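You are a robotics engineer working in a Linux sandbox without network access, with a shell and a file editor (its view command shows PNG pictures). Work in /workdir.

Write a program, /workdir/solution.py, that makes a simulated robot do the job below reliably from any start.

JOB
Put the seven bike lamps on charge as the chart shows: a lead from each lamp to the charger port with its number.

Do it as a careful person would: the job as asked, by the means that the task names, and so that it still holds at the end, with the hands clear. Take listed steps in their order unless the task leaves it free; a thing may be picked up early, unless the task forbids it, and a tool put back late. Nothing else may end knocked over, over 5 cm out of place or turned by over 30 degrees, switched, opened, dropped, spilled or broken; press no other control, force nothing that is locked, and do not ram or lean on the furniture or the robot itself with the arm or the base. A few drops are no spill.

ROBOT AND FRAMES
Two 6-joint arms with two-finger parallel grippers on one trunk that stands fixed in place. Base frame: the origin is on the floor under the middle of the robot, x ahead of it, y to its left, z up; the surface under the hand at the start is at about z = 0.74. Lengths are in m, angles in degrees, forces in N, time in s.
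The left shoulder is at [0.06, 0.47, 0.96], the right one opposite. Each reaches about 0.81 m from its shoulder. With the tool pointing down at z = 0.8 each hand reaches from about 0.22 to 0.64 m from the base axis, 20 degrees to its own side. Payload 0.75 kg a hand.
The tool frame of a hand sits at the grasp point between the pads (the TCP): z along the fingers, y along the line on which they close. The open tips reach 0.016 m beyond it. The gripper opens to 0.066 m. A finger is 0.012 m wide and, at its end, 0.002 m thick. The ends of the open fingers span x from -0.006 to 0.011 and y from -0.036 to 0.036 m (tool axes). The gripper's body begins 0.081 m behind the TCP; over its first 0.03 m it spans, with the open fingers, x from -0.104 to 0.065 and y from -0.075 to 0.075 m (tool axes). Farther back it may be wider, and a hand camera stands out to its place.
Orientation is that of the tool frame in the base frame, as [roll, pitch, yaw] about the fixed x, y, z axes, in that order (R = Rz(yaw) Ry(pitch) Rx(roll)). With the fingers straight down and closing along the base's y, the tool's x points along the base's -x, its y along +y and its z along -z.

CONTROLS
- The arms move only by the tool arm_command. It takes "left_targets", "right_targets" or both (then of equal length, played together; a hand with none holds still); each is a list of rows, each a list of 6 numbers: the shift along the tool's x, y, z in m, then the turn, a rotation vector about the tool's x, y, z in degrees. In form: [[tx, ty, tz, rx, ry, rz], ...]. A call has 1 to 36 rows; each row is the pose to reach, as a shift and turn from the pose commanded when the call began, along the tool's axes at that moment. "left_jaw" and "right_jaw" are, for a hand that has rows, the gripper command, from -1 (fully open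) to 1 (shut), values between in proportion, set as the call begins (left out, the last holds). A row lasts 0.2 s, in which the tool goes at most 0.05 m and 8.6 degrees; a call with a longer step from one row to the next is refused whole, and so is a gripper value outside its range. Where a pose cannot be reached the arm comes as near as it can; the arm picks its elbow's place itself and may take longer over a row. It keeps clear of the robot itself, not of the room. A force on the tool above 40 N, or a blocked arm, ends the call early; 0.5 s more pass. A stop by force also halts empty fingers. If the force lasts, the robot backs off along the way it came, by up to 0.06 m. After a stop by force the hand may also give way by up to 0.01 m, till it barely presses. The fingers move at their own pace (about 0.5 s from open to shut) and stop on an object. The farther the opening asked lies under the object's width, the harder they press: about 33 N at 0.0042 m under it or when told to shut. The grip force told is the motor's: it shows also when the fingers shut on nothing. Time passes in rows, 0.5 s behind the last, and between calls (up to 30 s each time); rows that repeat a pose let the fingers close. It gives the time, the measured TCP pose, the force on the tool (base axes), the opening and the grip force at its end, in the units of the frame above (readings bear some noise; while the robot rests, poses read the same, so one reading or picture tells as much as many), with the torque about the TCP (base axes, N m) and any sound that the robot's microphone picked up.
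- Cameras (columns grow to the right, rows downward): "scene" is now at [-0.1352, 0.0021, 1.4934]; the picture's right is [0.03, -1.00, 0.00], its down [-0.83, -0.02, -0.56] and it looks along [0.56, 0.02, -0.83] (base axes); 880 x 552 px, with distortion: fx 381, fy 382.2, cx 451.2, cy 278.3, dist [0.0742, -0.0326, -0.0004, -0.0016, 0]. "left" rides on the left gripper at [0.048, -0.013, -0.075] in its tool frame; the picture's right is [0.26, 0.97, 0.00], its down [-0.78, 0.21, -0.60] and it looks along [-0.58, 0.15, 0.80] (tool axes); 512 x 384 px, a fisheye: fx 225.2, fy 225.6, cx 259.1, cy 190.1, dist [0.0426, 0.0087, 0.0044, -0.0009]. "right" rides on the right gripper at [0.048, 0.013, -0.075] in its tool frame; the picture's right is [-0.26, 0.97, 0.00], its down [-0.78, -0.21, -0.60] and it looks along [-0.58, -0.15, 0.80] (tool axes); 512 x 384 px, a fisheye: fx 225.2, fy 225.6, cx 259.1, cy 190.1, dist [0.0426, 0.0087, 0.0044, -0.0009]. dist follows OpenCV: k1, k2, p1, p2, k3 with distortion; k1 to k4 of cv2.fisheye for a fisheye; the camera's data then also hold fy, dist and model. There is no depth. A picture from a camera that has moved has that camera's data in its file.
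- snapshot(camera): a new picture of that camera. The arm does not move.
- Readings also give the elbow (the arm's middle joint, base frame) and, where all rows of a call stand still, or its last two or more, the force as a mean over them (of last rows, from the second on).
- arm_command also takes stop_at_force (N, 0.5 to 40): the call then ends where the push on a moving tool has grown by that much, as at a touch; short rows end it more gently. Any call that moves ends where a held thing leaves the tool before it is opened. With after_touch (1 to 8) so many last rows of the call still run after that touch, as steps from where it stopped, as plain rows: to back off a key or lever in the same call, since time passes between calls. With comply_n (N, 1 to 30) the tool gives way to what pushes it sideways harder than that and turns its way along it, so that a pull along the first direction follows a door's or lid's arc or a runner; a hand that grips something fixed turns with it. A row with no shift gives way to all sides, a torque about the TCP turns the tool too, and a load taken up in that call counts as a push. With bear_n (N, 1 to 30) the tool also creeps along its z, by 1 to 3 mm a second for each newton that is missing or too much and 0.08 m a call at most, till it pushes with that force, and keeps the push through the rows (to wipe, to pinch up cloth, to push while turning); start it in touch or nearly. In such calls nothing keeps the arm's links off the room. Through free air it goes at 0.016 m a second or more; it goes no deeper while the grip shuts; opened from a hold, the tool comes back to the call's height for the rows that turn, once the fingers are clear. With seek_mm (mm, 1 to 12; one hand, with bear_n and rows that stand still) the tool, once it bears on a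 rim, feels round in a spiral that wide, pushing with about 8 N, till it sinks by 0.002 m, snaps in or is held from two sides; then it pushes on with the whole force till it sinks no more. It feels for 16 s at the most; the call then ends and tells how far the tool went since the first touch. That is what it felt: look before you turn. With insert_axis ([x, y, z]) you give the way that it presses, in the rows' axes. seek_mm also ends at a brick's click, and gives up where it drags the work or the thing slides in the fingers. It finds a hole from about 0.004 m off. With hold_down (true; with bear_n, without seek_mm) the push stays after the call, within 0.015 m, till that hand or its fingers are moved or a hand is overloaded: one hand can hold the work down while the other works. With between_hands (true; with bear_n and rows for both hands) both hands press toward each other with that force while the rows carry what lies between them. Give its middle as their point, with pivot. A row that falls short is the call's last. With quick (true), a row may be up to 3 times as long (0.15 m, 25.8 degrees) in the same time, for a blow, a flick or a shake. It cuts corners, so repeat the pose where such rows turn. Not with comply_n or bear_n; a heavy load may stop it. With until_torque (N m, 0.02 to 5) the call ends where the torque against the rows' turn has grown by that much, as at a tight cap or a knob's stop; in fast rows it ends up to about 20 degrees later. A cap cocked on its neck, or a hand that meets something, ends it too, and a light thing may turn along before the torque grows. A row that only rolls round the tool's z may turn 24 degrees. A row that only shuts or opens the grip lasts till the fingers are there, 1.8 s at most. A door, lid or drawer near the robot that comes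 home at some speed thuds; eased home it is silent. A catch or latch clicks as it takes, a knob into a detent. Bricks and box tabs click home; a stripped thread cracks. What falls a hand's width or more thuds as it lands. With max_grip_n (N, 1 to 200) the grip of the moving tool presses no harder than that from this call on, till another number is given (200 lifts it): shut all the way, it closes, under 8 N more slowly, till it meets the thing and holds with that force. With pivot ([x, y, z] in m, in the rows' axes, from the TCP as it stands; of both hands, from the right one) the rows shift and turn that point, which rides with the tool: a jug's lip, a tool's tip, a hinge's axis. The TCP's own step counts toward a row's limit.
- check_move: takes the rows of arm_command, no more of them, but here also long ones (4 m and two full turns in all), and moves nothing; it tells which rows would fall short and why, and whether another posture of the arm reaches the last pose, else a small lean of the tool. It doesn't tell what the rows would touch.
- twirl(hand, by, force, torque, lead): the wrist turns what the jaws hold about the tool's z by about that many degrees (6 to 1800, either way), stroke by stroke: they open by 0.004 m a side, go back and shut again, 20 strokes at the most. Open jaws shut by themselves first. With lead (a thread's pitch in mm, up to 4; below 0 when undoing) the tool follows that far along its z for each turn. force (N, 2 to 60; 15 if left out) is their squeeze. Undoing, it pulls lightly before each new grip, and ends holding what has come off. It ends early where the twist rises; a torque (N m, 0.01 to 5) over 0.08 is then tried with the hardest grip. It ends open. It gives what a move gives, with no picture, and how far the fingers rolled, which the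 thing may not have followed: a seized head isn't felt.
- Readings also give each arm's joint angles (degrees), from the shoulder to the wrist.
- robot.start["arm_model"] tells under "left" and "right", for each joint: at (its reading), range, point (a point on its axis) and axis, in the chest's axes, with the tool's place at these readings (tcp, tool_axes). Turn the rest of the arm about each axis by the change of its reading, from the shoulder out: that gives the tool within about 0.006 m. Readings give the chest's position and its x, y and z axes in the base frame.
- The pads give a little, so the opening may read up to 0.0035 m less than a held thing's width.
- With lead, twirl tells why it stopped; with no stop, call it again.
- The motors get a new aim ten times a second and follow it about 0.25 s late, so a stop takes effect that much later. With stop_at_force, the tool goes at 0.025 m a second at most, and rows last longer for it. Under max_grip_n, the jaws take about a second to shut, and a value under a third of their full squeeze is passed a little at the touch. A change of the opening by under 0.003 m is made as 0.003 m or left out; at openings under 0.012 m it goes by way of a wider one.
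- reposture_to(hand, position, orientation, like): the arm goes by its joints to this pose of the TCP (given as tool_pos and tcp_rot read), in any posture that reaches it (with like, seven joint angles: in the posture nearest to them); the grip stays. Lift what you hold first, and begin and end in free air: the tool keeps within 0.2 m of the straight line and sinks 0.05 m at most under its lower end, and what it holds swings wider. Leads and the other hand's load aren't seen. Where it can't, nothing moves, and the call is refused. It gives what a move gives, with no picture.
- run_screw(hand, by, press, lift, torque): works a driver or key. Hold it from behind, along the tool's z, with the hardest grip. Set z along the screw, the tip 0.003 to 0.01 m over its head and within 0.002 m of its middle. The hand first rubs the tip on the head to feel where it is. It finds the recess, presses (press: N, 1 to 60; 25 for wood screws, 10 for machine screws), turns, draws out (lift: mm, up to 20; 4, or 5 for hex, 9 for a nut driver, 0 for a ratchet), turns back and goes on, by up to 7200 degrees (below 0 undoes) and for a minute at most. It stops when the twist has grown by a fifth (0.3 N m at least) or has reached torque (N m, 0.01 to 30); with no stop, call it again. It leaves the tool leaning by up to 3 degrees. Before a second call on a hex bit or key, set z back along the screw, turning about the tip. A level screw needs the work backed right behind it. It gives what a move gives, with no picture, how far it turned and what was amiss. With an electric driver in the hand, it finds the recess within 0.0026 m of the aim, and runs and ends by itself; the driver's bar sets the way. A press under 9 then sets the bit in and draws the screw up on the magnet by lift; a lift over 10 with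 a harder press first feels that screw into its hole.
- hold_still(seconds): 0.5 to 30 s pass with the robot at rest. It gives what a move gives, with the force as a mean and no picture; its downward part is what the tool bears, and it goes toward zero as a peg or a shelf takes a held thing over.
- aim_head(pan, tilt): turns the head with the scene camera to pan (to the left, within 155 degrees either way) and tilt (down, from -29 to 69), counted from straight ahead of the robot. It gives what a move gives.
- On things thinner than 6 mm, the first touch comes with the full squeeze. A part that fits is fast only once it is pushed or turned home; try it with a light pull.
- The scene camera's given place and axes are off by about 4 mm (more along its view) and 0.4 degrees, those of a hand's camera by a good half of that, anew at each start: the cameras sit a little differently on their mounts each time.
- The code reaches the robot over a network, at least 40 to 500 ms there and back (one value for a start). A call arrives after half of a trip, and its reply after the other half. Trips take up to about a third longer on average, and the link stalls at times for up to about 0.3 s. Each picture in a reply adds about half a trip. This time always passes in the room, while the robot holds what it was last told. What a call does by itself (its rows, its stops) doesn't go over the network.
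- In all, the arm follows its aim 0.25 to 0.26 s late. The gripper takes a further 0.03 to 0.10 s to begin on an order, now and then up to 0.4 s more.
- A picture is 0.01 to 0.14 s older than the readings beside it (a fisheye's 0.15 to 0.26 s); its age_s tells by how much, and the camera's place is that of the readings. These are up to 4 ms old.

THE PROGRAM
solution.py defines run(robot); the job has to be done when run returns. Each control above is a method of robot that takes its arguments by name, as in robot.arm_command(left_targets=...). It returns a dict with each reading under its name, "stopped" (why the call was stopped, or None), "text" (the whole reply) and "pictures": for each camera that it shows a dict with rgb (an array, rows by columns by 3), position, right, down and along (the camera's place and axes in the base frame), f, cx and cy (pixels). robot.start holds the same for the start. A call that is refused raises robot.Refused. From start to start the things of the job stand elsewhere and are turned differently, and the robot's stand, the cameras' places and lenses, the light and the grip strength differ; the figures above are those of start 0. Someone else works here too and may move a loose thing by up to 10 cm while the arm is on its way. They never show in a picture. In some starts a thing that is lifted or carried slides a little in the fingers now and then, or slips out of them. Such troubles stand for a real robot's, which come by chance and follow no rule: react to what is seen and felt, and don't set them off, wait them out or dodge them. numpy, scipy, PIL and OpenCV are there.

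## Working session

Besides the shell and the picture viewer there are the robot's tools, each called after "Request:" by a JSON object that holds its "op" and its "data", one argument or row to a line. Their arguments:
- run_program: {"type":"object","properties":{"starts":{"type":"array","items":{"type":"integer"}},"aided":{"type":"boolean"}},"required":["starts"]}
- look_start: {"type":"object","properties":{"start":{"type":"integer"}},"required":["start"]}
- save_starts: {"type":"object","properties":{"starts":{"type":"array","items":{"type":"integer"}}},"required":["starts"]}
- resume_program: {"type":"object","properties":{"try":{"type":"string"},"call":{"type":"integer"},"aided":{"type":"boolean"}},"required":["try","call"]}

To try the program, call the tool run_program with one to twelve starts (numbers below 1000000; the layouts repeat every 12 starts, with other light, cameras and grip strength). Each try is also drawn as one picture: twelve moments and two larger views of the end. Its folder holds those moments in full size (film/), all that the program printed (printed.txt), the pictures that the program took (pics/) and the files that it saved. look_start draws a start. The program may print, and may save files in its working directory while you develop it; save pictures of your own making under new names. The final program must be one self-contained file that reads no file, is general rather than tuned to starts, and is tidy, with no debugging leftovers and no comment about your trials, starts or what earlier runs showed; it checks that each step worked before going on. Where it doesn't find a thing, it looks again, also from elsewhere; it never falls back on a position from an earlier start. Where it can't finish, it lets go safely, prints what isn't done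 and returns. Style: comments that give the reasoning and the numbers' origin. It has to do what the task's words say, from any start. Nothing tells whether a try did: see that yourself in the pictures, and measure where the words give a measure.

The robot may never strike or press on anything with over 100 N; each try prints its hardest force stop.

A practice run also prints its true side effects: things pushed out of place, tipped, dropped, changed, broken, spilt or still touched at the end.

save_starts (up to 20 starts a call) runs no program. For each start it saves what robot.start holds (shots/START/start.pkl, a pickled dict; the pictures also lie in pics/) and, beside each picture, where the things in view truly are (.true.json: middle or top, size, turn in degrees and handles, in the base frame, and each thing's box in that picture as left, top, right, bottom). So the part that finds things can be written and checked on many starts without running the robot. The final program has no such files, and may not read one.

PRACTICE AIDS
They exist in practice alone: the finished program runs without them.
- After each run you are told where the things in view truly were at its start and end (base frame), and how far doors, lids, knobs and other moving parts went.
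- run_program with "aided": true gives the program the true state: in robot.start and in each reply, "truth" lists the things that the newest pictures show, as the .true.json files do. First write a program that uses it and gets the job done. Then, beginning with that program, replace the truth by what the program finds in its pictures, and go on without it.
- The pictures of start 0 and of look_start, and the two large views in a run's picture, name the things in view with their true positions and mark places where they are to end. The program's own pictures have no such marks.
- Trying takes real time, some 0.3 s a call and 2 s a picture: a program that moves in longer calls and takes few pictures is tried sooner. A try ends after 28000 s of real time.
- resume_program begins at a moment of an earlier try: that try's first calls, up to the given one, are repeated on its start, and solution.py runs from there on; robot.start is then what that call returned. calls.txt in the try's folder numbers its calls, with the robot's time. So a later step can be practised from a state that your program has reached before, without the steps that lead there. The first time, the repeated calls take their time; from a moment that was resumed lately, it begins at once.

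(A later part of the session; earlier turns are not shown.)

```bash
cd /workdir && cat src/1_geometry.py src/2_outlines.py src/3_station.py src/4_plugs.py; cat build.sh dev.py
```

```text
import collections
import copy
import functools
import itertools
import types
import numpy as np
import cv2
from scipy.optimize import least_squares, linear_sum_assignment
from scipy.spatial.transform import Rotation

import sys; sys.path.insert(0, '/workdir'); import dev; log = dev.log  #DEV
MM = 1e-3
TABLE = 0.74

# ---------------------------------------------------------------- geometry
def turn(axis, degrees):
    c, s = np.cos(np.radians(degrees)), np.sin(np.radians(degrees))
    return np.array({'x': [[1, 0, 0], [0, c, -s], [0, s, c]],
                     'y': [[c, 0, s], [0, 1, 0], [-s, 0, c]],
                     'z': [[c, -s, 0], [s, c, 0], [0, 0, 1]]}[axis])

def from_rotvec(degrees):
    return cv2.Rodrigues(np.radians(np.asarray(degrees, float)))[0]

def to_rotvec(R):
    return Rotation.from_matrix(R).as_rotvec(degrees=True)

def attitude(heading, lean):
    return turn('z', heading) @ turn('y', -lean) @ np.diag([-1.0, 1.0, -1.0])

def between(poses, step, degrees):
    """Poses along the straight legs through `poses` (the first left out), no farther apart than given."""
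    for (pa, Ra), (pb, Rb) in zip(poses, poses[1:]):
        swing = to_rotvec(Ra.T @ Rb)
        n = int(max(1, np.ceil(np.linalg.norm(pb - pa) / step), np.ceil(np.linalg.norm(swing) / degrees)))
        for i in range(1, n + 1):
            yield pa + (pb - pa) * i / n, Ra @ from_rotvec(swing * i / n)

def heading_vector(heading):
    return turn('z', heading)[:, 0]

def wrap(degrees):
    return (degrees + 180.0) % 360.0 - 180.0

UP = np.array([0.0, 0.0, 1.0])
SHOULDER = {'left': np.array([0.06, 0.47, 0.96]), 'right': np.array([0.06, -0.47, 0.96])}
UPPER_ARM, CRANK, FOREARM, WRIST = 0.306, 11.31, 0.300, 0.200

def forward(side, q):
    base = turn('z', q[0])
    elbow = SHOULDER[side] + base @ turn('y', q[1] + CRANK)[:, 2] * UPPER_ARM
    fore = base @ turn('y', q[1] + q[2])
    R = fore @ turn('z', q[3]) @ turn('y', q[4]) @ turn('z', q[5])
    return elbow + fore[:, 2] * FOREARM + R[:, 2] * WRIST, R

def inverse(side, p, R):
    w = p - R[:, 2] * WRIST - SHOULDER[side]
    azimuth = np.degrees(np.arctan2(w[1], w[0]))
    e = np.arccos(np.clip((w @ w - UPPER_ARM ** 2 - FOREARM ** 2) / (2 * UPPER_ARM * FOREARM), -1, 1))
    s = np.arctan2(np.hypot(w[0], w[1]), w[2]) - np.arctan2(FOREARM * np.sin(e), UPPER_ARM + FOREARM * np.cos(e))
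    e, s = np.degrees(e), np.degrees(s)
    M = (turn('z', azimuth) @ turn('y', s + e)).T @ R
    wrist = np.degrees([np.arctan2(M[1, 2], M[0, 2]), np.arccos(np.clip(M[2, 2], -1, 1)), np.arctan2(M[2, 1], -M[2, 0])])
    return np.r_[azimuth, s - CRANK, e + CRANK, wrist]

class Camera:
    def __init__(self, picture):
        self.rgb = picture['rgb']
        self.grey = self.rgb.astype(np.float32).mean(2)
        self.shade = {False: cv2.GaussianBlur(self.grey, (0, 0), 0.6), True: -cv2.GaussianBlur(self.rgb.min(2).astype(np.float32), (0, 0), 0.6)}
        self.brightest = np.percentile(-self.shade[True], 99.9)
        self.clear = np.ones_like(self.grey)
        self.p = np.array(picture['position'], float)
        u, _, vt = np.linalg.svd(np.array([picture['right'], picture['down'], picture['along']], float).T)
        self.R = u @ vt
        self.f = np.array([picture['f'], picture['fy']])
        self.c = np.array([picture['cx'], picture['cy']])
        self.k = np.array(picture['dist'], float)
        self.fisheye = picture['model'] == 'fisheye'

    def placed(self, p, R):
        other = copy.copy(self)
        other.p, other.R = p, R
        return other

    def _lens(self, X):
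        k = self.k
        if self.fisheye:
            r = np.hypot(X[..., 0], X[..., 1]) + 1e-12
            t = np.arctan2(r, X[..., 2])
            t2 = t * t
            gain = t * (1 + t2 * (k[0] + t2 * (k[1] + t2 * (k[2] + t2 * k[3])))) / r
            return X[..., :2] * gain[..., None] * self.f + self.c
        x, y = X[..., 0] / X[..., 2], X[..., 1] / X[..., 2]
        r2 = np.minimum(x * x + y * y, 2.2)
        gain = 1 + r2 * (k[0] + r2 * (k[1] + r2 * k[4]))
        return np.stack([x * gain + 2 * k[2] * x * y + k[3] * (r2 + 2 * x * x),
                         y * gain + k[2] * (r2 + 2 * y * y) + 2 * k[3] * x * y], -1) * self.f + self.c

    def project(self, P):
        return self._lens((np.asarray(P, float) - self.p) @ self.R)

    def rays(self, uv):
        uv = np.asarray(uv, float)
        m, k = (uv - self.c) / self.f, self.k
        if self.fisheye:
            d = np.linalg.norm(m, axis=-1) + 1e-12
            t = d
            for _ in range(10):
                t2 = t * t
                t = d / (1 + t2 * (k[0] + t2 * (k[1] + t2 * (k[2] + t2 * k[3]))))
            v = np.concatenate([m * (np.sin(t) / d)[..., None], np.cos(t)[..., None]], -1)
        else:
            v = np.concatenate([m, np.ones_like(m[..., :1])], -1)
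            for _ in range(10):
                v[..., :2] += (uv - self._lens(v)) / self.f
        return v @ self.R.T

    def on_plane(self, uv, point, normal):
        v = self.rays(uv)
        return self.p + v * (((point - self.p) @ normal) / (v @ normal))[..., None]

    def sample(self, P, image=None, outside=0):
        uv = self.project(P).astype(np.float32)
        return cv2.remap(self.grey if image is None else image, uv[..., 0], uv[..., 1], cv2.INTER_LINEAR, borderValue=outside)

# ---------------------------------------------------------------- outlines
def silhouette(camera, solids, p, R):
    """Points along the outline of a union of convex solids: (model points, outward normals in the picture, solid's index)."""
    hulls = []
    for cloud in solids:
        uv = camera.project(p + cloud @ R.T)
        ring = cv2.convexHull(uv.astype(np.float32), returnPoints=False)[:, 0]
        ring = np.r_[ring, ring[0]]
        side = np.diff(uv[ring], axis=0)
        length = np.linalg.norm(side, axis=1) + 1e-9
        hulls.append((cloud[ring], uv[ring], np.stack([side[:, 1], -side[:, 0]], 1) / length[:, None], np.r_[0, np.cumsum(length)]))
    spacing = sum(h[3][-1] for h in hulls) / 110
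    parts = []
    for k, (corners, uv, normals, run) in enumerate(hulls):
        s = np.arange(spacing / 2, run[-1], spacing)
        i = np.searchsorted(run, s) - 1
        t = ((s - run[i]) / (run[i + 1] - run[i]))[:, None]
        at = uv[i] + t * (uv[i + 1] - uv[i])
        free = np.ones(len(s), bool)
        for other in hulls[:k] + hulls[k + 1:]:
            free &= np.einsum('nma,ma->nm', at[:, None] - other[1][None, :-1], other[2]).max(1) > 0.8
        parts.append(((corners[i] + t * (corners[i + 1] - corners[i]))[free], normals[i][free], np.full(free.sum(), k)))
    return [np.concatenate(column) for column in zip(*parts)]

def fit_outline(camera, shade, outline, pose, guess, spread, rounds, faint, pull=0.01):
    """Pose numbers for which the outline runs from low `shade` inside to high outside."""
    rng = np.random.default_rng(0)
    guess, spread = np.array(guess, float), np.array(spread, float)
    x, root = guess, np.diag(spread)
    for round_ in range(rounds):
        if round_ % 2 == 0:
            points, normals, weights = outline(*pose(x))
            def pixels(x):
                p, R = pose(x)
                return camera.project(p + points @ R.T)
            x0, base = x, pixels(x)
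            slope = np.stack([(pixels(x + d) - base).ravel() for d in np.diag(spread) * 0.1]) / (0.1 * spread[:, None])
            near = np.round(base + 4 * normals).astype(int).clip(0, np.array(shade.shape[::-1]) - 1)
            level = faint(np.percentile(np.abs(shade[near[:, 1], near[:, 0]]), 65))
        tries = np.vstack([x, x + rng.standard_normal((400 if round_ < 2 else 150, len(x))) @ root])
        uv = base + ((tries - x0) @ slope).reshape(len(tries), -1, 2)
        reach = np.clip(0.6 * np.linalg.norm(root @ slope) / np.sqrt(2 * len(base)), 1.0, 3.0)
        inner, outer = (cv2.remap(shade, (uv + s * reach * normals).astype(np.float32), None, cv2.INTER_LINEAR) for s in (-1, 1))
        edge = (outer - inner) / np.hypot(outer - inner, level)
        match = edge @ weights / weights.sum()
        best = np.argsort(pull * (((tries - guess) / spread) ** 2).sum(1) - match)[:20]
        rank = np.linspace(1, 0.1, 20) ** 2
        x = rank @ tries[best] / rank.sum()
        root = np.linalg.cholesky(np.cov(tries[best].T) * 1.3 + 0.1 * root.T @ root).T
    return x, match[best[0]]

def finger_outline(gap):
    t = np.linspace(0, 1, 14)[:, None]
    rear, front = np.array([8.1, gap / 2 / MM + 0.1, 16.5]), np.array([-1.8, gap / 2 / MM - 0.2, 15.9])
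    corners = [rear + 25 * np.array([0.2, 0.43, -1]), rear, front, front + 25 * np.array([-0.34, 0.09, -1])]
    edges = [a + (b - a) * (0.08 + 0.84 * t) for a, b in zip(corners, corners[1:])]
    return [edge * [1, side, 1] * MM for side in (1, -1) for edge in edges]

def find_mount(camera, gap):
    """`camera` is given in tool axes. Its shift (mm, own axes) that puts the fingers where it sees them."""
    edges = finger_outline(gap)
    normals = []
    for k, edge in enumerate(edges):
        along = np.gradient(camera.project(edge), axis=0)
        normals.append((-1 if k < 3 else 1) * along[:, ::-1] * [1, -1] / np.linalg.norm(along, axis=1)[:, None])
    points, normals = np.vstack(edges), np.vstack(normals)
    shift, match = fit_outline(camera, cv2.GaussianBlur(camera.grey, (0, 0), 0.7), lambda p, R: (points, normals, np.ones(len(points))),
                                  lambda x: (-camera.R @ x * MM, np.eye(3)), [0, 0, 0], [1.6, 1.6, 3.5], rounds=10, faint=lambda ground: 0.35 * ground + 2, pull=0.003)
    return camera.R @ shift, match

def finger_solids(gap):
    wedge = [(8.1, 0, 16.4), (-1.8, 0, 16), (8.1, 1, 16.4), (-1.8, 1, 16), (21, 4, -50), (21, 28, -50), (-24, 4, -50), (-24, 9, -50)]
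    root = [(x, y, z) for x, z in ((20, -38), (26, -43), (29, -50), (29, -80), (-30, -80), (-22, -50)) for y in (5, 28)]
    return [(np.array(solid) + [0, gap / 2 / MM, 0]) * [1, side, 1] * MM for solid in (wedge, root) for side in (1, -1)]

def cover(camera, solids, p, R, grow):
    """The pixels that the solids hide, widened by `grow` pixels."""
    mask = np.zeros(camera.grey.shape, np.uint8)
    for cloud in solids:
        between = (cloud[:, None] + cloud[None]).reshape(-1, 3) / 2 if len(cloud) < 20 else cloud
        ring = cv2.convexHull(np.round(camera.project(p + between @ R.T) * 16).astype(np.int32))
        cv2.fillConvexPoly(mask, ring, 1, shift=4)
    return cv2.dilate(mask, cv2.getStructuringElement(cv2.MORPH_ELLIPSE, (2 * grow + 1,) * 2))

def open_view(camera, gap):
    """1 where a hand's picture shows the room, 0 on its fingers and outside the fisheye's circle."""
    v, u = np.indices(camera.grey.shape)
    inside = np.hypot(u - camera.c[0], v - camera.c[1]) < 1.12 * camera.f[0]
    return (inside & (cover(camera, finger_solids(gap), np.zeros(3), np.eye(3), 1) == 0)).astype(np.float32)

# ---------------------------------------------------------------- station
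PORT_Z, LAMP_Z = 30 * MM, 52 * MM
PORTS = np.array([[0, (3 - k) * 32 * MM, PORT_Z] for k in range(7)])
LAMPS = np.array([[0, y * MM, LAMP_Z] for y in (360, 300, 240, 180, -180, -240, -300)])
DIGITS = PORTS + np.array([[0, y, z] for y, z in ((.2, 18.7), (.5, 19), (-.5, 19.3), (-.5, 19.2), (.2, 19.6), (.4, 19.1), (-.2, 21.1))]) * MM
MARKS = np.vstack([PORTS, LAMPS, DIGITS])
MARK_SIZE = np.array([[13, 5.5]] * 7 + [[5.5, 5.5]] * 4 + [[9.5, 4]] * 3 + [[10, 14]] * 7) * MM

class Station:
    def __init__(self, x, y, heading):
        self.origin, self.heading = np.array([x, y, TABLE]), heading
        self.R = turn('z', heading)
        self.inward = self.R[:, 0]

    def world(self, local):
        return self.origin + np.asarray(local, float) @ self.R.T

    def local(self, world):
        return (np.asarray(world, float) - self.origin) @ self.R

def dark_marks(camera, station, margin, step=0.5 * MM):
    Y, Z = np.meshgrid(np.arange(-0.33 - margin, 0.39 + margin, step), np.arange(0.016 - margin, 0.070 + margin, step))
    face = camera.sample(station.world(np.stack([np.zeros_like(Y), Y, Z], -1)))
    size = int(10 * MM / step) | 1
    ground = cv2.morphologyEx(face, cv2.MORPH_CLOSE, np.ones((size, size), np.uint8))
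    shade = face / np.maximum(ground, 1)
    count, labels, stats, _ = cv2.connectedComponentsWithStats(((shade < 0.62) & (ground > 35)).astype(np.uint8))
    found = []
    for i in range(1, count):
        x, y, w, h, area = stats[i]
        if not (2 * MM < w * step < 19 * MM and 1.5 * MM < h * step < 21 * MM):
            continue
        box = np.s_[max(y - 5, 0):y + h + 5, max(x - 5, 0):x + w + 5]
        blob = (labels[box] == i).astype(np.uint8)
        rim = cv2.dilate(blob, np.ones((5, 5), np.uint8))
        ring = cv2.dilate(rim, np.ones((3, 3), np.uint8)) > rim
        if np.percentile(face[box][ring], 8) < 0.62 * np.median(ground[box][blob > 0]):
            continue
        weight = rim * np.clip(0.85 - shade[box], 0, 0.5)
        centre = [0, (weight * Y[box]).sum() / weight.sum(), (weight * Z[box]).sum() / weight.sum()]
        found.append(np.r_[camera.project(station.world(centre)), w * step, h * step])
    return np.array(found).reshape(-1, 4)

def find_station(camera):
    X, Y = np.meshgrid(np.arange(0.36, 0.74, 2 * MM), np.arange(-0.55, 0.60, 2 * MM), indexing='ij')
    ground = cv2.morphologyEx(camera.grey, cv2.MORPH_CLOSE, np.ones((5, 5), np.uint8))
    shade = 1 - camera.grey / np.maximum(ground, 40)
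    best = (-1e9,)
    for heading in np.arange(-15, 15.1, 1.0):
        probes = np.vstack([MARKS[:14], MARKS[:14] + [0, 10 * MM, 0], MARKS[:14] - [0, 10 * MM, 0], PORTS - [0, 0, 10 * MM]])
        probes[14:21, 1] += 6 * MM; probes[28:35, 1] -= 6 * MM
        weights = np.r_[np.ones(14), -0.5 * np.ones(28), -np.ones(7)]
        if heading == -15:
            layers = {z: camera.sample(np.stack([X, Y, np.full_like(X, TABLE + z)], -1), shade) for z in set(probes[:, 2])}
        score = np.zeros_like(X)
        for point, weight in zip(probes @ turn('z', heading).T, weights):
            shift = np.float32([[1, 0, -point[1] / (2 * MM)], [0, 1, -point[0] / (2 * MM)]])
            score += weight * cv2.warpAffine(layers[point[2]], shift, X.shape[::-1])
        i = np.unravel_index(score.argmax(), score.shape)
        best = max(best, (score[i], X[i], Y[i], heading))
    smooth = cv2.GaussianBlur(shade, (0, 0), 0.6)
    fit = least_squares(lambda s: 1 - camera.sample(Station(*s).world(MARKS[None, :14]), smooth)[0].astype(float), best[1:],
                        diff_step=None, x_scale=[MM, MM, 0.2], jac=lambda s: np.stack([(
                            camera.sample(Station(*(s - d)).world(MARKS[None, :14]), smooth)[0] - camera.sample(Station(*(s + d)).world(MARKS[None, :14]), smooth)[0]) / (2 * d.sum()) for d in np.diag([MM, MM, 0.2])], 1).astype(float))
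    return Station(*fit.x), best[0]

class Numbers:
    """Keeps the sharpest view of each lamp's label and each port's digit, and matches them."""
    def __init__(self, station):
        v, u = np.mgrid[23:-24:-1, 18:-19:-1] * 0.5 * MM
        labels = [lamp + np.stack([21 * MM + 1.37 * v, 1.37 * u, 14 * MM + 0 * u], -1) for lamp in LAMPS]
        digits = [port + np.stack([0 * u, u, 19.3 * MM + v], -1)[6:-6, 6:-6] for port in PORTS]
        self.grids = [station.world(grid) for grid in labels + digits]
        self.patches, self.sharpness = [None] * 14, np.zeros(14)

    def see(self, camera):
        for k, grid in enumerate(self.grids):
            a, b, c = camera.project(grid[[15, 16, 15], [12, 12, 13]])
            sharpness = np.linalg.svd([b - a, c - a])[1][1]
            if sharpness > self.sharpness[k] and camera.sample(grid[4:-4, 5:-5], camera.clear).min() > 0.5:
                self.patches[k], self.sharpness[k] = cv2.GaussianBlur(camera.sample(grid), (0, 0), 1.0), sharpness

    def read(self):
        """The port of each lamp, and the lamps whose match is in doubt."""
        match = np.array([[0 if label is None or digit is None else cv2.matchTemplate(label, digit, cv2.TM_CCOEFF_NORMED).max()
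                           for digit in self.patches[7:]] for label in self.patches[:7]])
        ports = linear_sum_assignment(-match)[1]
        self.match = match
        return ports, [k for k, port in enumerate(ports) if match[k, port] < max(0.75, match[k].max())]

# ---------------------------------------------------------------- plugs
def block(length, width, height, radius):
    a = np.radians([0, 30, 60, 90])
    octant = np.array([[np.cos(u) * np.cos(v), np.sin(u) * np.cos(v), np.sin(v)] for v in a[:3] for u in a] + [[0, 0, 1]])
    signs = np.array(list(itertools.product((1, -1), repeat=3)))
    return (signs[:, None] * (np.array([length, width, height]) / 2 - radius + radius * octant)).reshape(-1, 3) * MM

def drum(*rings):
    a = np.radians(np.arange(0, 360, 15))
    return np.vstack([np.c_[np.full(len(a), x), d / 2 * np.cos(a), d / 2 * np.sin(a)] for x, d in rings]) * MM

BODY = 26 * MM

class Kind:
    def __init__(self, name, white, width, height, tongue):
        self.name, self.white = name, white
        self.width, self.height, self.tongue = width * MM, height * MM, tongue * MM
        self.wall = (2 if width == height else height / 2 - 1) * MM
        self.tip = np.array([BODY / 2 + self.tongue, 0, 0])
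        body = drum((-13, width - 1), (-12.5, width), (12.5, width), (13, width - 1)) if width == height else block(26.4, width, height, 1.7)
        self.nose = block(2 * tongue, width * 0.67, 4.5, 0.5) + [BODY / 2, 0, 0]
        self.solids = [body, drum((-13, 7.6), (-23, 5.6)), drum((-23, 3.6), (-29, 3.6))]

BLACK_WIDE, ROUND = Kind('black wide', False, 18, 10, 9), Kind('round', False, 11.8, 11.8, 10)
WHITE_WIDE, SMALL = Kind('white wide', True, 18, 10, 9), Kind('small flat', True, 13, 9, 6)
KINDS = (BLACK_WIDE, ROUND, WHITE_WIDE, SMALL)

def lying(kind, place):
    return np.array([place[0], place[1], TABLE + kind.height / 2]), turn('z', place[2])

def faintness(camera, white, ground):
    """The step in brightness under which an edge counts for little: a shadow's slope, or noise."""
    return np.clip(0.4 * (camera.brightest - ground), 3, 0.09 * ground + 3) if white else 0.18 * ground + 2

def fit_plug(camera, kind, pose, guess, spread, rounds=7):
    """Pose numbers of a plug, and how well the picture bears its outline out (0 to 1)."""
    def outline(p, R):
        points, normals, _ = silhouette(camera, kind.solids, p, R)
        return points, normals, camera.sample((p + points @ R.T)[None], camera.clear)[0] + 1e-4
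    return fit_outline(camera, camera.shade[kind.white], outline, pose, guess, spread, rounds, faint=functools.partial(faintness, camera, kind.white))

def fit_lying(camera, kind, place, spread=(3 * MM, 3 * MM, 9), rounds=7):
    return fit_plug(camera, kind, functools.partial(lying, kind), place, spread, rounds)

def credit(camera, kind, place):
    """How sure it is that such a plug lies there (0 to 1)."""
    p, R = lying(kind, place)
    def look(local, image):
        return camera.sample((p + np.array(local, float) * MM @ R.T)[None], image)[0]
    rgb = np.median(look([(x, 0, 3) for x in range(-10, 11, 4)], camera.rgb), axis=0)
    around = [(30 * np.cos(a), 24 * np.sin(a), -5) for a in np.arange(0, 6.2, 0.2)]
    table = np.percentile(look(around, camera.grey)[look(around, camera.clear) > 0.5].tolist() or [0], 70)
    hidden = look([(x, y, 0) for x in (-29, 0, 22) for y in (-7, 7)], camera.clear).min() < 0.5
    if hidden or np.ptp(rgb) > 0.25 * rgb.max() + 12 or (rgb.mean() > table + 2) != kind.white:
        return 0.0
    points, normals, solid = silhouette(camera, kind.solids, p, R)
    uv, shade = camera.project(p + points @ R.T), camera.shade[kind.white]
    def level(at):
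        return cv2.remap(shade, at[None].astype(np.float32), None, cv2.INTER_LINEAR)[0]
    nose = np.diff(camera.project(p + np.outer([0, kind.tongue + 2 * MM], R[:, 0])), axis=0)[0]
    facing, body, left = normals @ nose / np.linalg.norm(nose), solid == 0, points[:, 1] > 0
    inner, outer = np.minimum(level(uv - 0.4 * normals), level(uv - 1.2 * normals)), level(uv + 1.2 * normals)
    outer = np.where(facing > 0.7, np.maximum(outer, level(uv + nose)), outer)
    edge = (outer - inner) / np.hypot(outer - inner, faintness(camera, kind.white, table))
    sides = body & (np.abs(facing) < 0.7)
    means = np.array([edge[part].mean() for part in (body & (facing > 0.7), body & (facing < -0.7), sides & left, sides & ~left, ~body) if part.sum() > 1])
    slant = np.linalg.norm((p - camera.p)[:2]) / (camera.p[2] - p[2])
    return 0.65 * means.mean() + 0.35 * means.min() - 0.3 * max(slant - 0.75, 0)

class TopView:
    """A hand's picture laid flat at the plugs' mid-height, on a grid in the base's x and y."""
    STEP, MARGIN, TILE = 1.4 * MM, 23, 50

    def __init__(self, camera, station):
        self.camera, span = camera, 1.1 * (camera.p[2] - TABLE)
        run = np.arange(-span - 0.11, span + 0.11, self.STEP)
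        X, Y = np.meshgrid(camera.p[0] + run, camera.p[1] + run, indexing='ij')
        self.points = np.stack([X, Y, np.full_like(X, TABLE + 5 * MM)], -1)
        self.clear = camera.sample(self.points, camera.clear) > 0.99
        self.seen = (cv2.erode(self.clear.astype(np.uint8), np.ones((15, 15))) > 0) \
            & (np.hypot(X - camera.p[0], Y - camera.p[1]) < span) & (station.local(self.points)[..., 0] < 0)

    def slopes(self, white):
        level = cv2.GaussianBlur(self.camera.sample(self.points, self.camera.shade[white]), (0, 0), 0.6)
        slope = np.stack(np.gradient(level), -1) * 2.2 * self.clear[..., None]
        return slope / np.hypot(np.linalg.norm(slope, axis=2), faintness(self.camera, white, cv2.blur(np.abs(level), (41, 41))))[..., None]

    def search(self, kind):
        """For each cell the best agreement of the slopes with the plug's outline, and the heading that gives it."""
        best, heading = np.zeros(self.seen.shape, np.float32), np.zeros(self.seen.shape)
        slopes, m, tile = self.slopes(kind.white), self.MARGIN, self.TILE
        from_above = types.SimpleNamespace(project=lambda P: P[:, :2] / MM)
        points, normals, solid = (column[::2] for column in silhouette(from_above, kind.solids, np.zeros(3), np.eye(3)))
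        wall = np.where(solid == 0, kind.wall, 0)[:, None]
        compass = np.array([heading_vector(10 * k)[:2] for k in range(36)], np.float32)
        facing = (normals @ compass.T).argmax(1)
        rows, columns = np.nonzero(self.seen)
        for i, j in itertools.product(range(rows.min(), rows.max(), tile), range(columns.min(), columns.max(), tile)):
            box = np.s_[i:i + tile, j:j + tile]
            if not self.seen[box].any():
                continue
            ray = self.points[i + tile // 2, j + tile // 2] - self.camera.p
            slant = -ray[:2] / ray[2]
            along = np.tensordot(compass, slopes[i - m:i + tile + m, j - m:j + tile + m], (1, 2))
            windows = np.lib.stride_tricks.sliding_window_view(along, (tile, tile), (1, 2))
            scores = []
            for k in range(36):
                out = (facing + k) % 36
                at = points[:, :2] @ turn('z', 10 * k)[:2, :2].T + np.sign(compass[out] @ slant)[:, None] * wall * slant
                scores.append(windows[(out, *np.round(at / self.STEP + m).astype(int).T)].mean(0))
            best[box], heading[box] = np.max(scores, 0), 10 * np.argmax(scores, 0)
        return best * self.seen, heading

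def find_plugs(camera, station, kinds=KINDS):
    """The plugs that lie on the table in a hand's picture: (kind, [x, y, heading], credit)."""
    top, found = TopView(camera, station), []
    for kind in kinds if top.seen.any() else ():
        best, heading = top.search(kind)
        for i, j in np.argwhere((best > 0.4) & (best == cv2.dilate(best, np.ones((11, 11))))):
            place = [*top.points[i, j, :2], heading[i, j]]
            if credit(camera, kind, place) > 0.25:
                place, _ = fit_lying(camera, kind, place, (MM, MM, 4), 4)
                found.append((kind, np.r_[place[:2], wrap(place[2])], credit(camera, kind, place)))
    return distinct([one for one in found if one[2] > 0.5])

def distinct(found):
    kept = []
    for one in sorted(found, key=lambda one: -one[2] - 8 * one[0].width):
        if all(np.linalg.norm(one[1][:2] - other[1][:2]) > 11 * MM for other in kept):
            kept.append(one)
    return kept

def fit_held(camera, kind, held, spread):
    """`camera` and the plug's pose `held` are in tool axes. Spread: along, across, up (mm), pitch, yaw."""
    def pose(x):
        return held[0] + held[1] @ x[:3] * MM, held[1] @ turn('y', x[3]) @ turn('z', x[4])
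    x, match = fit_plug(camera, kind, pose, np.zeros(5), spread, 10)
    log('   held', kind.name, 'match %.2f' % match, x)  #DEV
    return pose(x), match

def clutter(camera):
    """1 on the pixels that are blacker or whiter than the table round them: cables and plugs."""
    level, weight = -camera.shade[True], camera.clear + 1e-6
    filled = np.where(camera.clear > 0.5, level, cv2.blur(level * weight, (61, 61)) / cv2.blur(weight, (61, 61)))
    ground = cv2.medianBlur(filled.clip(0, 255).astype(np.uint8), 61).astype(np.float32)
    ridge = cv2.morphologyEx(filled, cv2.MORPH_TOPHAT, np.ones((15, 15)))
    white = np.minimum(ridge, level - ground) > 1.2 * faintness(camera, True, ground) + 2
    return ((level < 0.55 * ground) | white).astype(np.float32) * camera.clear

cd /workdir; cat src/[0-9]*.py > core.py; cp core.py solution.py
"""Development only: records every call and reply, and can replay an earlier record up to a call."""
import pickle, time
class Stop(BaseException): pass
def load(path):
    out=[]
    with open(path+'/rec.pkl','rb') as f:
        while True:
            try: out.append(pickle.load(f))
            except Exception: return out
class Refused(Exception): pass
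class Recorder:
    def __init__(s,robot,replay=None,upto=10**9,save=True):
        s.robot=robot; s.old=load(replay) if replay else None; s.upto=upto if replay else 0; s.n=0; s.k=0
        s.Refused=robot.Refused if robot else Refused
        s.start=s.old[0][2] if replay else robot.start
        s.f=open('rec.pkl','wb') if save else None; s.put(('start',{},s.start,0))
    def put(s,e):
        if s.f: pickle.dump(e,s.f); s.f.flush()
    def __getattr__(s,name):
        def call(**k):
            if s.n<s.upto:
                s.k+=1
                if s.k>=len(s.old): raise Stop()
                e=s.old[s.k]
                if e[0]!=name: print('REPLAY MISMATCH',s.k,name,e[0]); raise Stop()
                s.put(e); s.n+=1
                if isinstance(e[2],str): raise s.Refused(e[2])
                return e[2]
            if s.robot is None: raise Stop()
            t=time.time(); s.n+=1
            try: r=getattr(s.robot,name)(**k)
            except s.Refused as x:
                s.put((name,k,str(x),0)); raise
            s.put((name,k,r,time.time()-t)); return r
        return call

import numpy as np
np.set_printoptions(precision=1,suppress=True,linewidth=220)
REC=[None]; LOG=[None]
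def log(*a):
    if LOG[0] is None: return
    r=REC[0]; print('%4d'%(r.n if r else 0),*a,file=LOG[0],flush=True)
def begin(robot,**k):
    LOG[0]=open('log.txt','w'); REC[0]=Recorder(robot,**k); return REC[0]
```

```bash
cd /workdir && sh build.sh && python -c "import solution"
```

```text
(no output)
```

Request:
{"op": "run_program", "data": {
  "starts": [24,29]
}}

```text
start 24: the program ran to its end; ended at 2155 s after 979 calls; force stops 31, the hardest at 41 N; side effects: none; picture: runs/012_start24/film.png
truly, at the start (base frame, m): black charging lead middle [0.313, 0.258, 0.743]; wide flat plug middle [0.4, 0.34, 0.745], turned -54.0 degrees; round plug middle [0.423, 0.305, 0.746], turned -57.0 degrees; black charging lead middle [0.298, 0.153, 0.744]; wide flat plug middle [0.422, 0.128, 0.745], turned -103.0 degrees; round plug middle [0.392, 0.097, 0.746], turned -106.0 degrees; black charging lead middle [0.294, 0.06, 0.742]; wide flat plug middle [0.41, 0.033, 0.745], turned -113.0 degrees; round plug middle [0.394, -0.005, 0.746], turned -113.0 degrees; black charging lead middle [0.377, -0.213, 0.742]; wide flat plug middle [0.476, -0.162, 0.745], turned -59.0 degrees; round plug middle [0.498, -0.198, 0.746], turned -59.0 degrees; white charging lead middle [0.307, 0.195, 0.743]; wide flat plug middle [0.417, 0.219, 0.745], turned -88.0 degrees; small flat plug middle [0.43, 0.183, 0.744], turned -93.0 degrees; white charging lead middle [0.289, -0.092, 0.742]
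truly, at the end (base frame, m): black charging lead middle [0.371, 0.084, 0.746]; wide flat plug middle [0.345, 0.194, 0.745], turned -2.0 degrees; round plug middle [0.371, 0.205, 0.746], turned 7.0 degrees; black charging lead middle [0.411, 0.122, 0.761]; wide flat plug middle [0.505, 0.043, 0.769], turned -93.0 degrees; round plug middle [0.502, 0.19, 0.791], turned -90.0 degrees; black charging lead middle [0.29, 0.03, 0.742]; wide flat plug middle [0.411, 0.017, 0.745], turned -103.0 degrees; round plug middle [0.397, -0.009, 0.746], turned -97.0 degrees; black charging lead middle [0.377, -0.213, 0.742]; wide flat plug middle [0.476, -0.162, 0.745], turned -59.0 degrees; round plug middle [0.498, -0.198, 0.746], turned -59.0 degrees; white charging lead middle [0.417, 0.004, 0.758]; wide flat plug middle [0.494, -0.08, 0.751], turned -95.0 degrees; small flat plug middle [0.492, 0.086, 0.75], turned 24.0 degrees; white charging lead middle [0.392, -0.114, 0.759]
Not done: a small flat plug lies out of reach
seated 5

start 29: the program ran to its end; ended at 588 s after 331 calls; force stops 11, the hardest at 40 N; side effects: none; picture: runs/012_start29/film.png
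truly, at the start (base frame, m): black charging lead middle [0.357, 0.381, 0.742]; wide flat plug middle [0.475, 0.394, 0.745], turned -94.0 degrees; round plug middle [0.472, 0.352, 0.746], turned -94.0 degrees; black charging lead middle [0.342, 0.078, 0.744]; wide flat plug middle [0.447, 0.146, 0.745], turned -67.0 degrees; round plug middle [0.451, 0.105, 0.746], turned -66.0 degrees; black charging lead middle [0.29, 0.008, 0.744]; wide flat plug middle [0.402, 0.048, 0.745], turned -83.0 degrees; round plug middle [0.41, 0.006, 0.746], turned -82.0 degrees; black charging lead middle [0.366, -0.165, 0.742]; wide flat plug middle [0.485, -0.157, 0.745], turned -96.0 degrees; round plug middle [0.481, -0.199, 0.746], turned -96.0 degrees; white charging lead middle [0.332, 0.187, 0.742]; wide flat plug middle [0.442, 0.233, 0.745], turned -77.0 degrees; small flat plug middle [0.45, 0.192, 0.744], turned -77.0 degrees; white charging lead middle [0.353, 0.01, 0.743]
truly, at the end (base frame, m): black charging lead middle [0.357, 0.381, 0.742]; wide flat plug middle [0.475, 0.394, 0.745], turned -94.0 degrees; round plug middle [0.472, 0.352, 0.746], turned -94.0 degrees; black charging lead middle [0.411, -0.007, 0.745]; wide flat plug middle [0.437, 0.107, 0.745], turned -23.0 degrees; round plug middle [0.465, 0.098, 0.746], turned -16.0 degrees; black charging lead middle [0.335, -0.074, 0.744]; wide flat plug middle [0.413, 0.013, 0.746], turned -48.0 degrees; round plug middle [0.424, 0.001, 0.746], turned -42.0 degrees; black charging lead middle [0.366, -0.166, 0.742]; wide flat plug middle [0.485, -0.157, 0.745], turned -96.0 degrees; round plug middle [0.481, -0.199, 0.746], turned -96.0 degrees; white charging lead middle [0.332, 0.187, 0.742]; wide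 flat plug middle [0.442, 0.233, 0.745], turned -77.0 degrees; small flat plug middle [0.45, 0.192, 0.744], turned -77.0 degrees; white charging lead middle [0.392, -0.077, 0.752]
Not done: a small flat plug would not go in
seated 1
```

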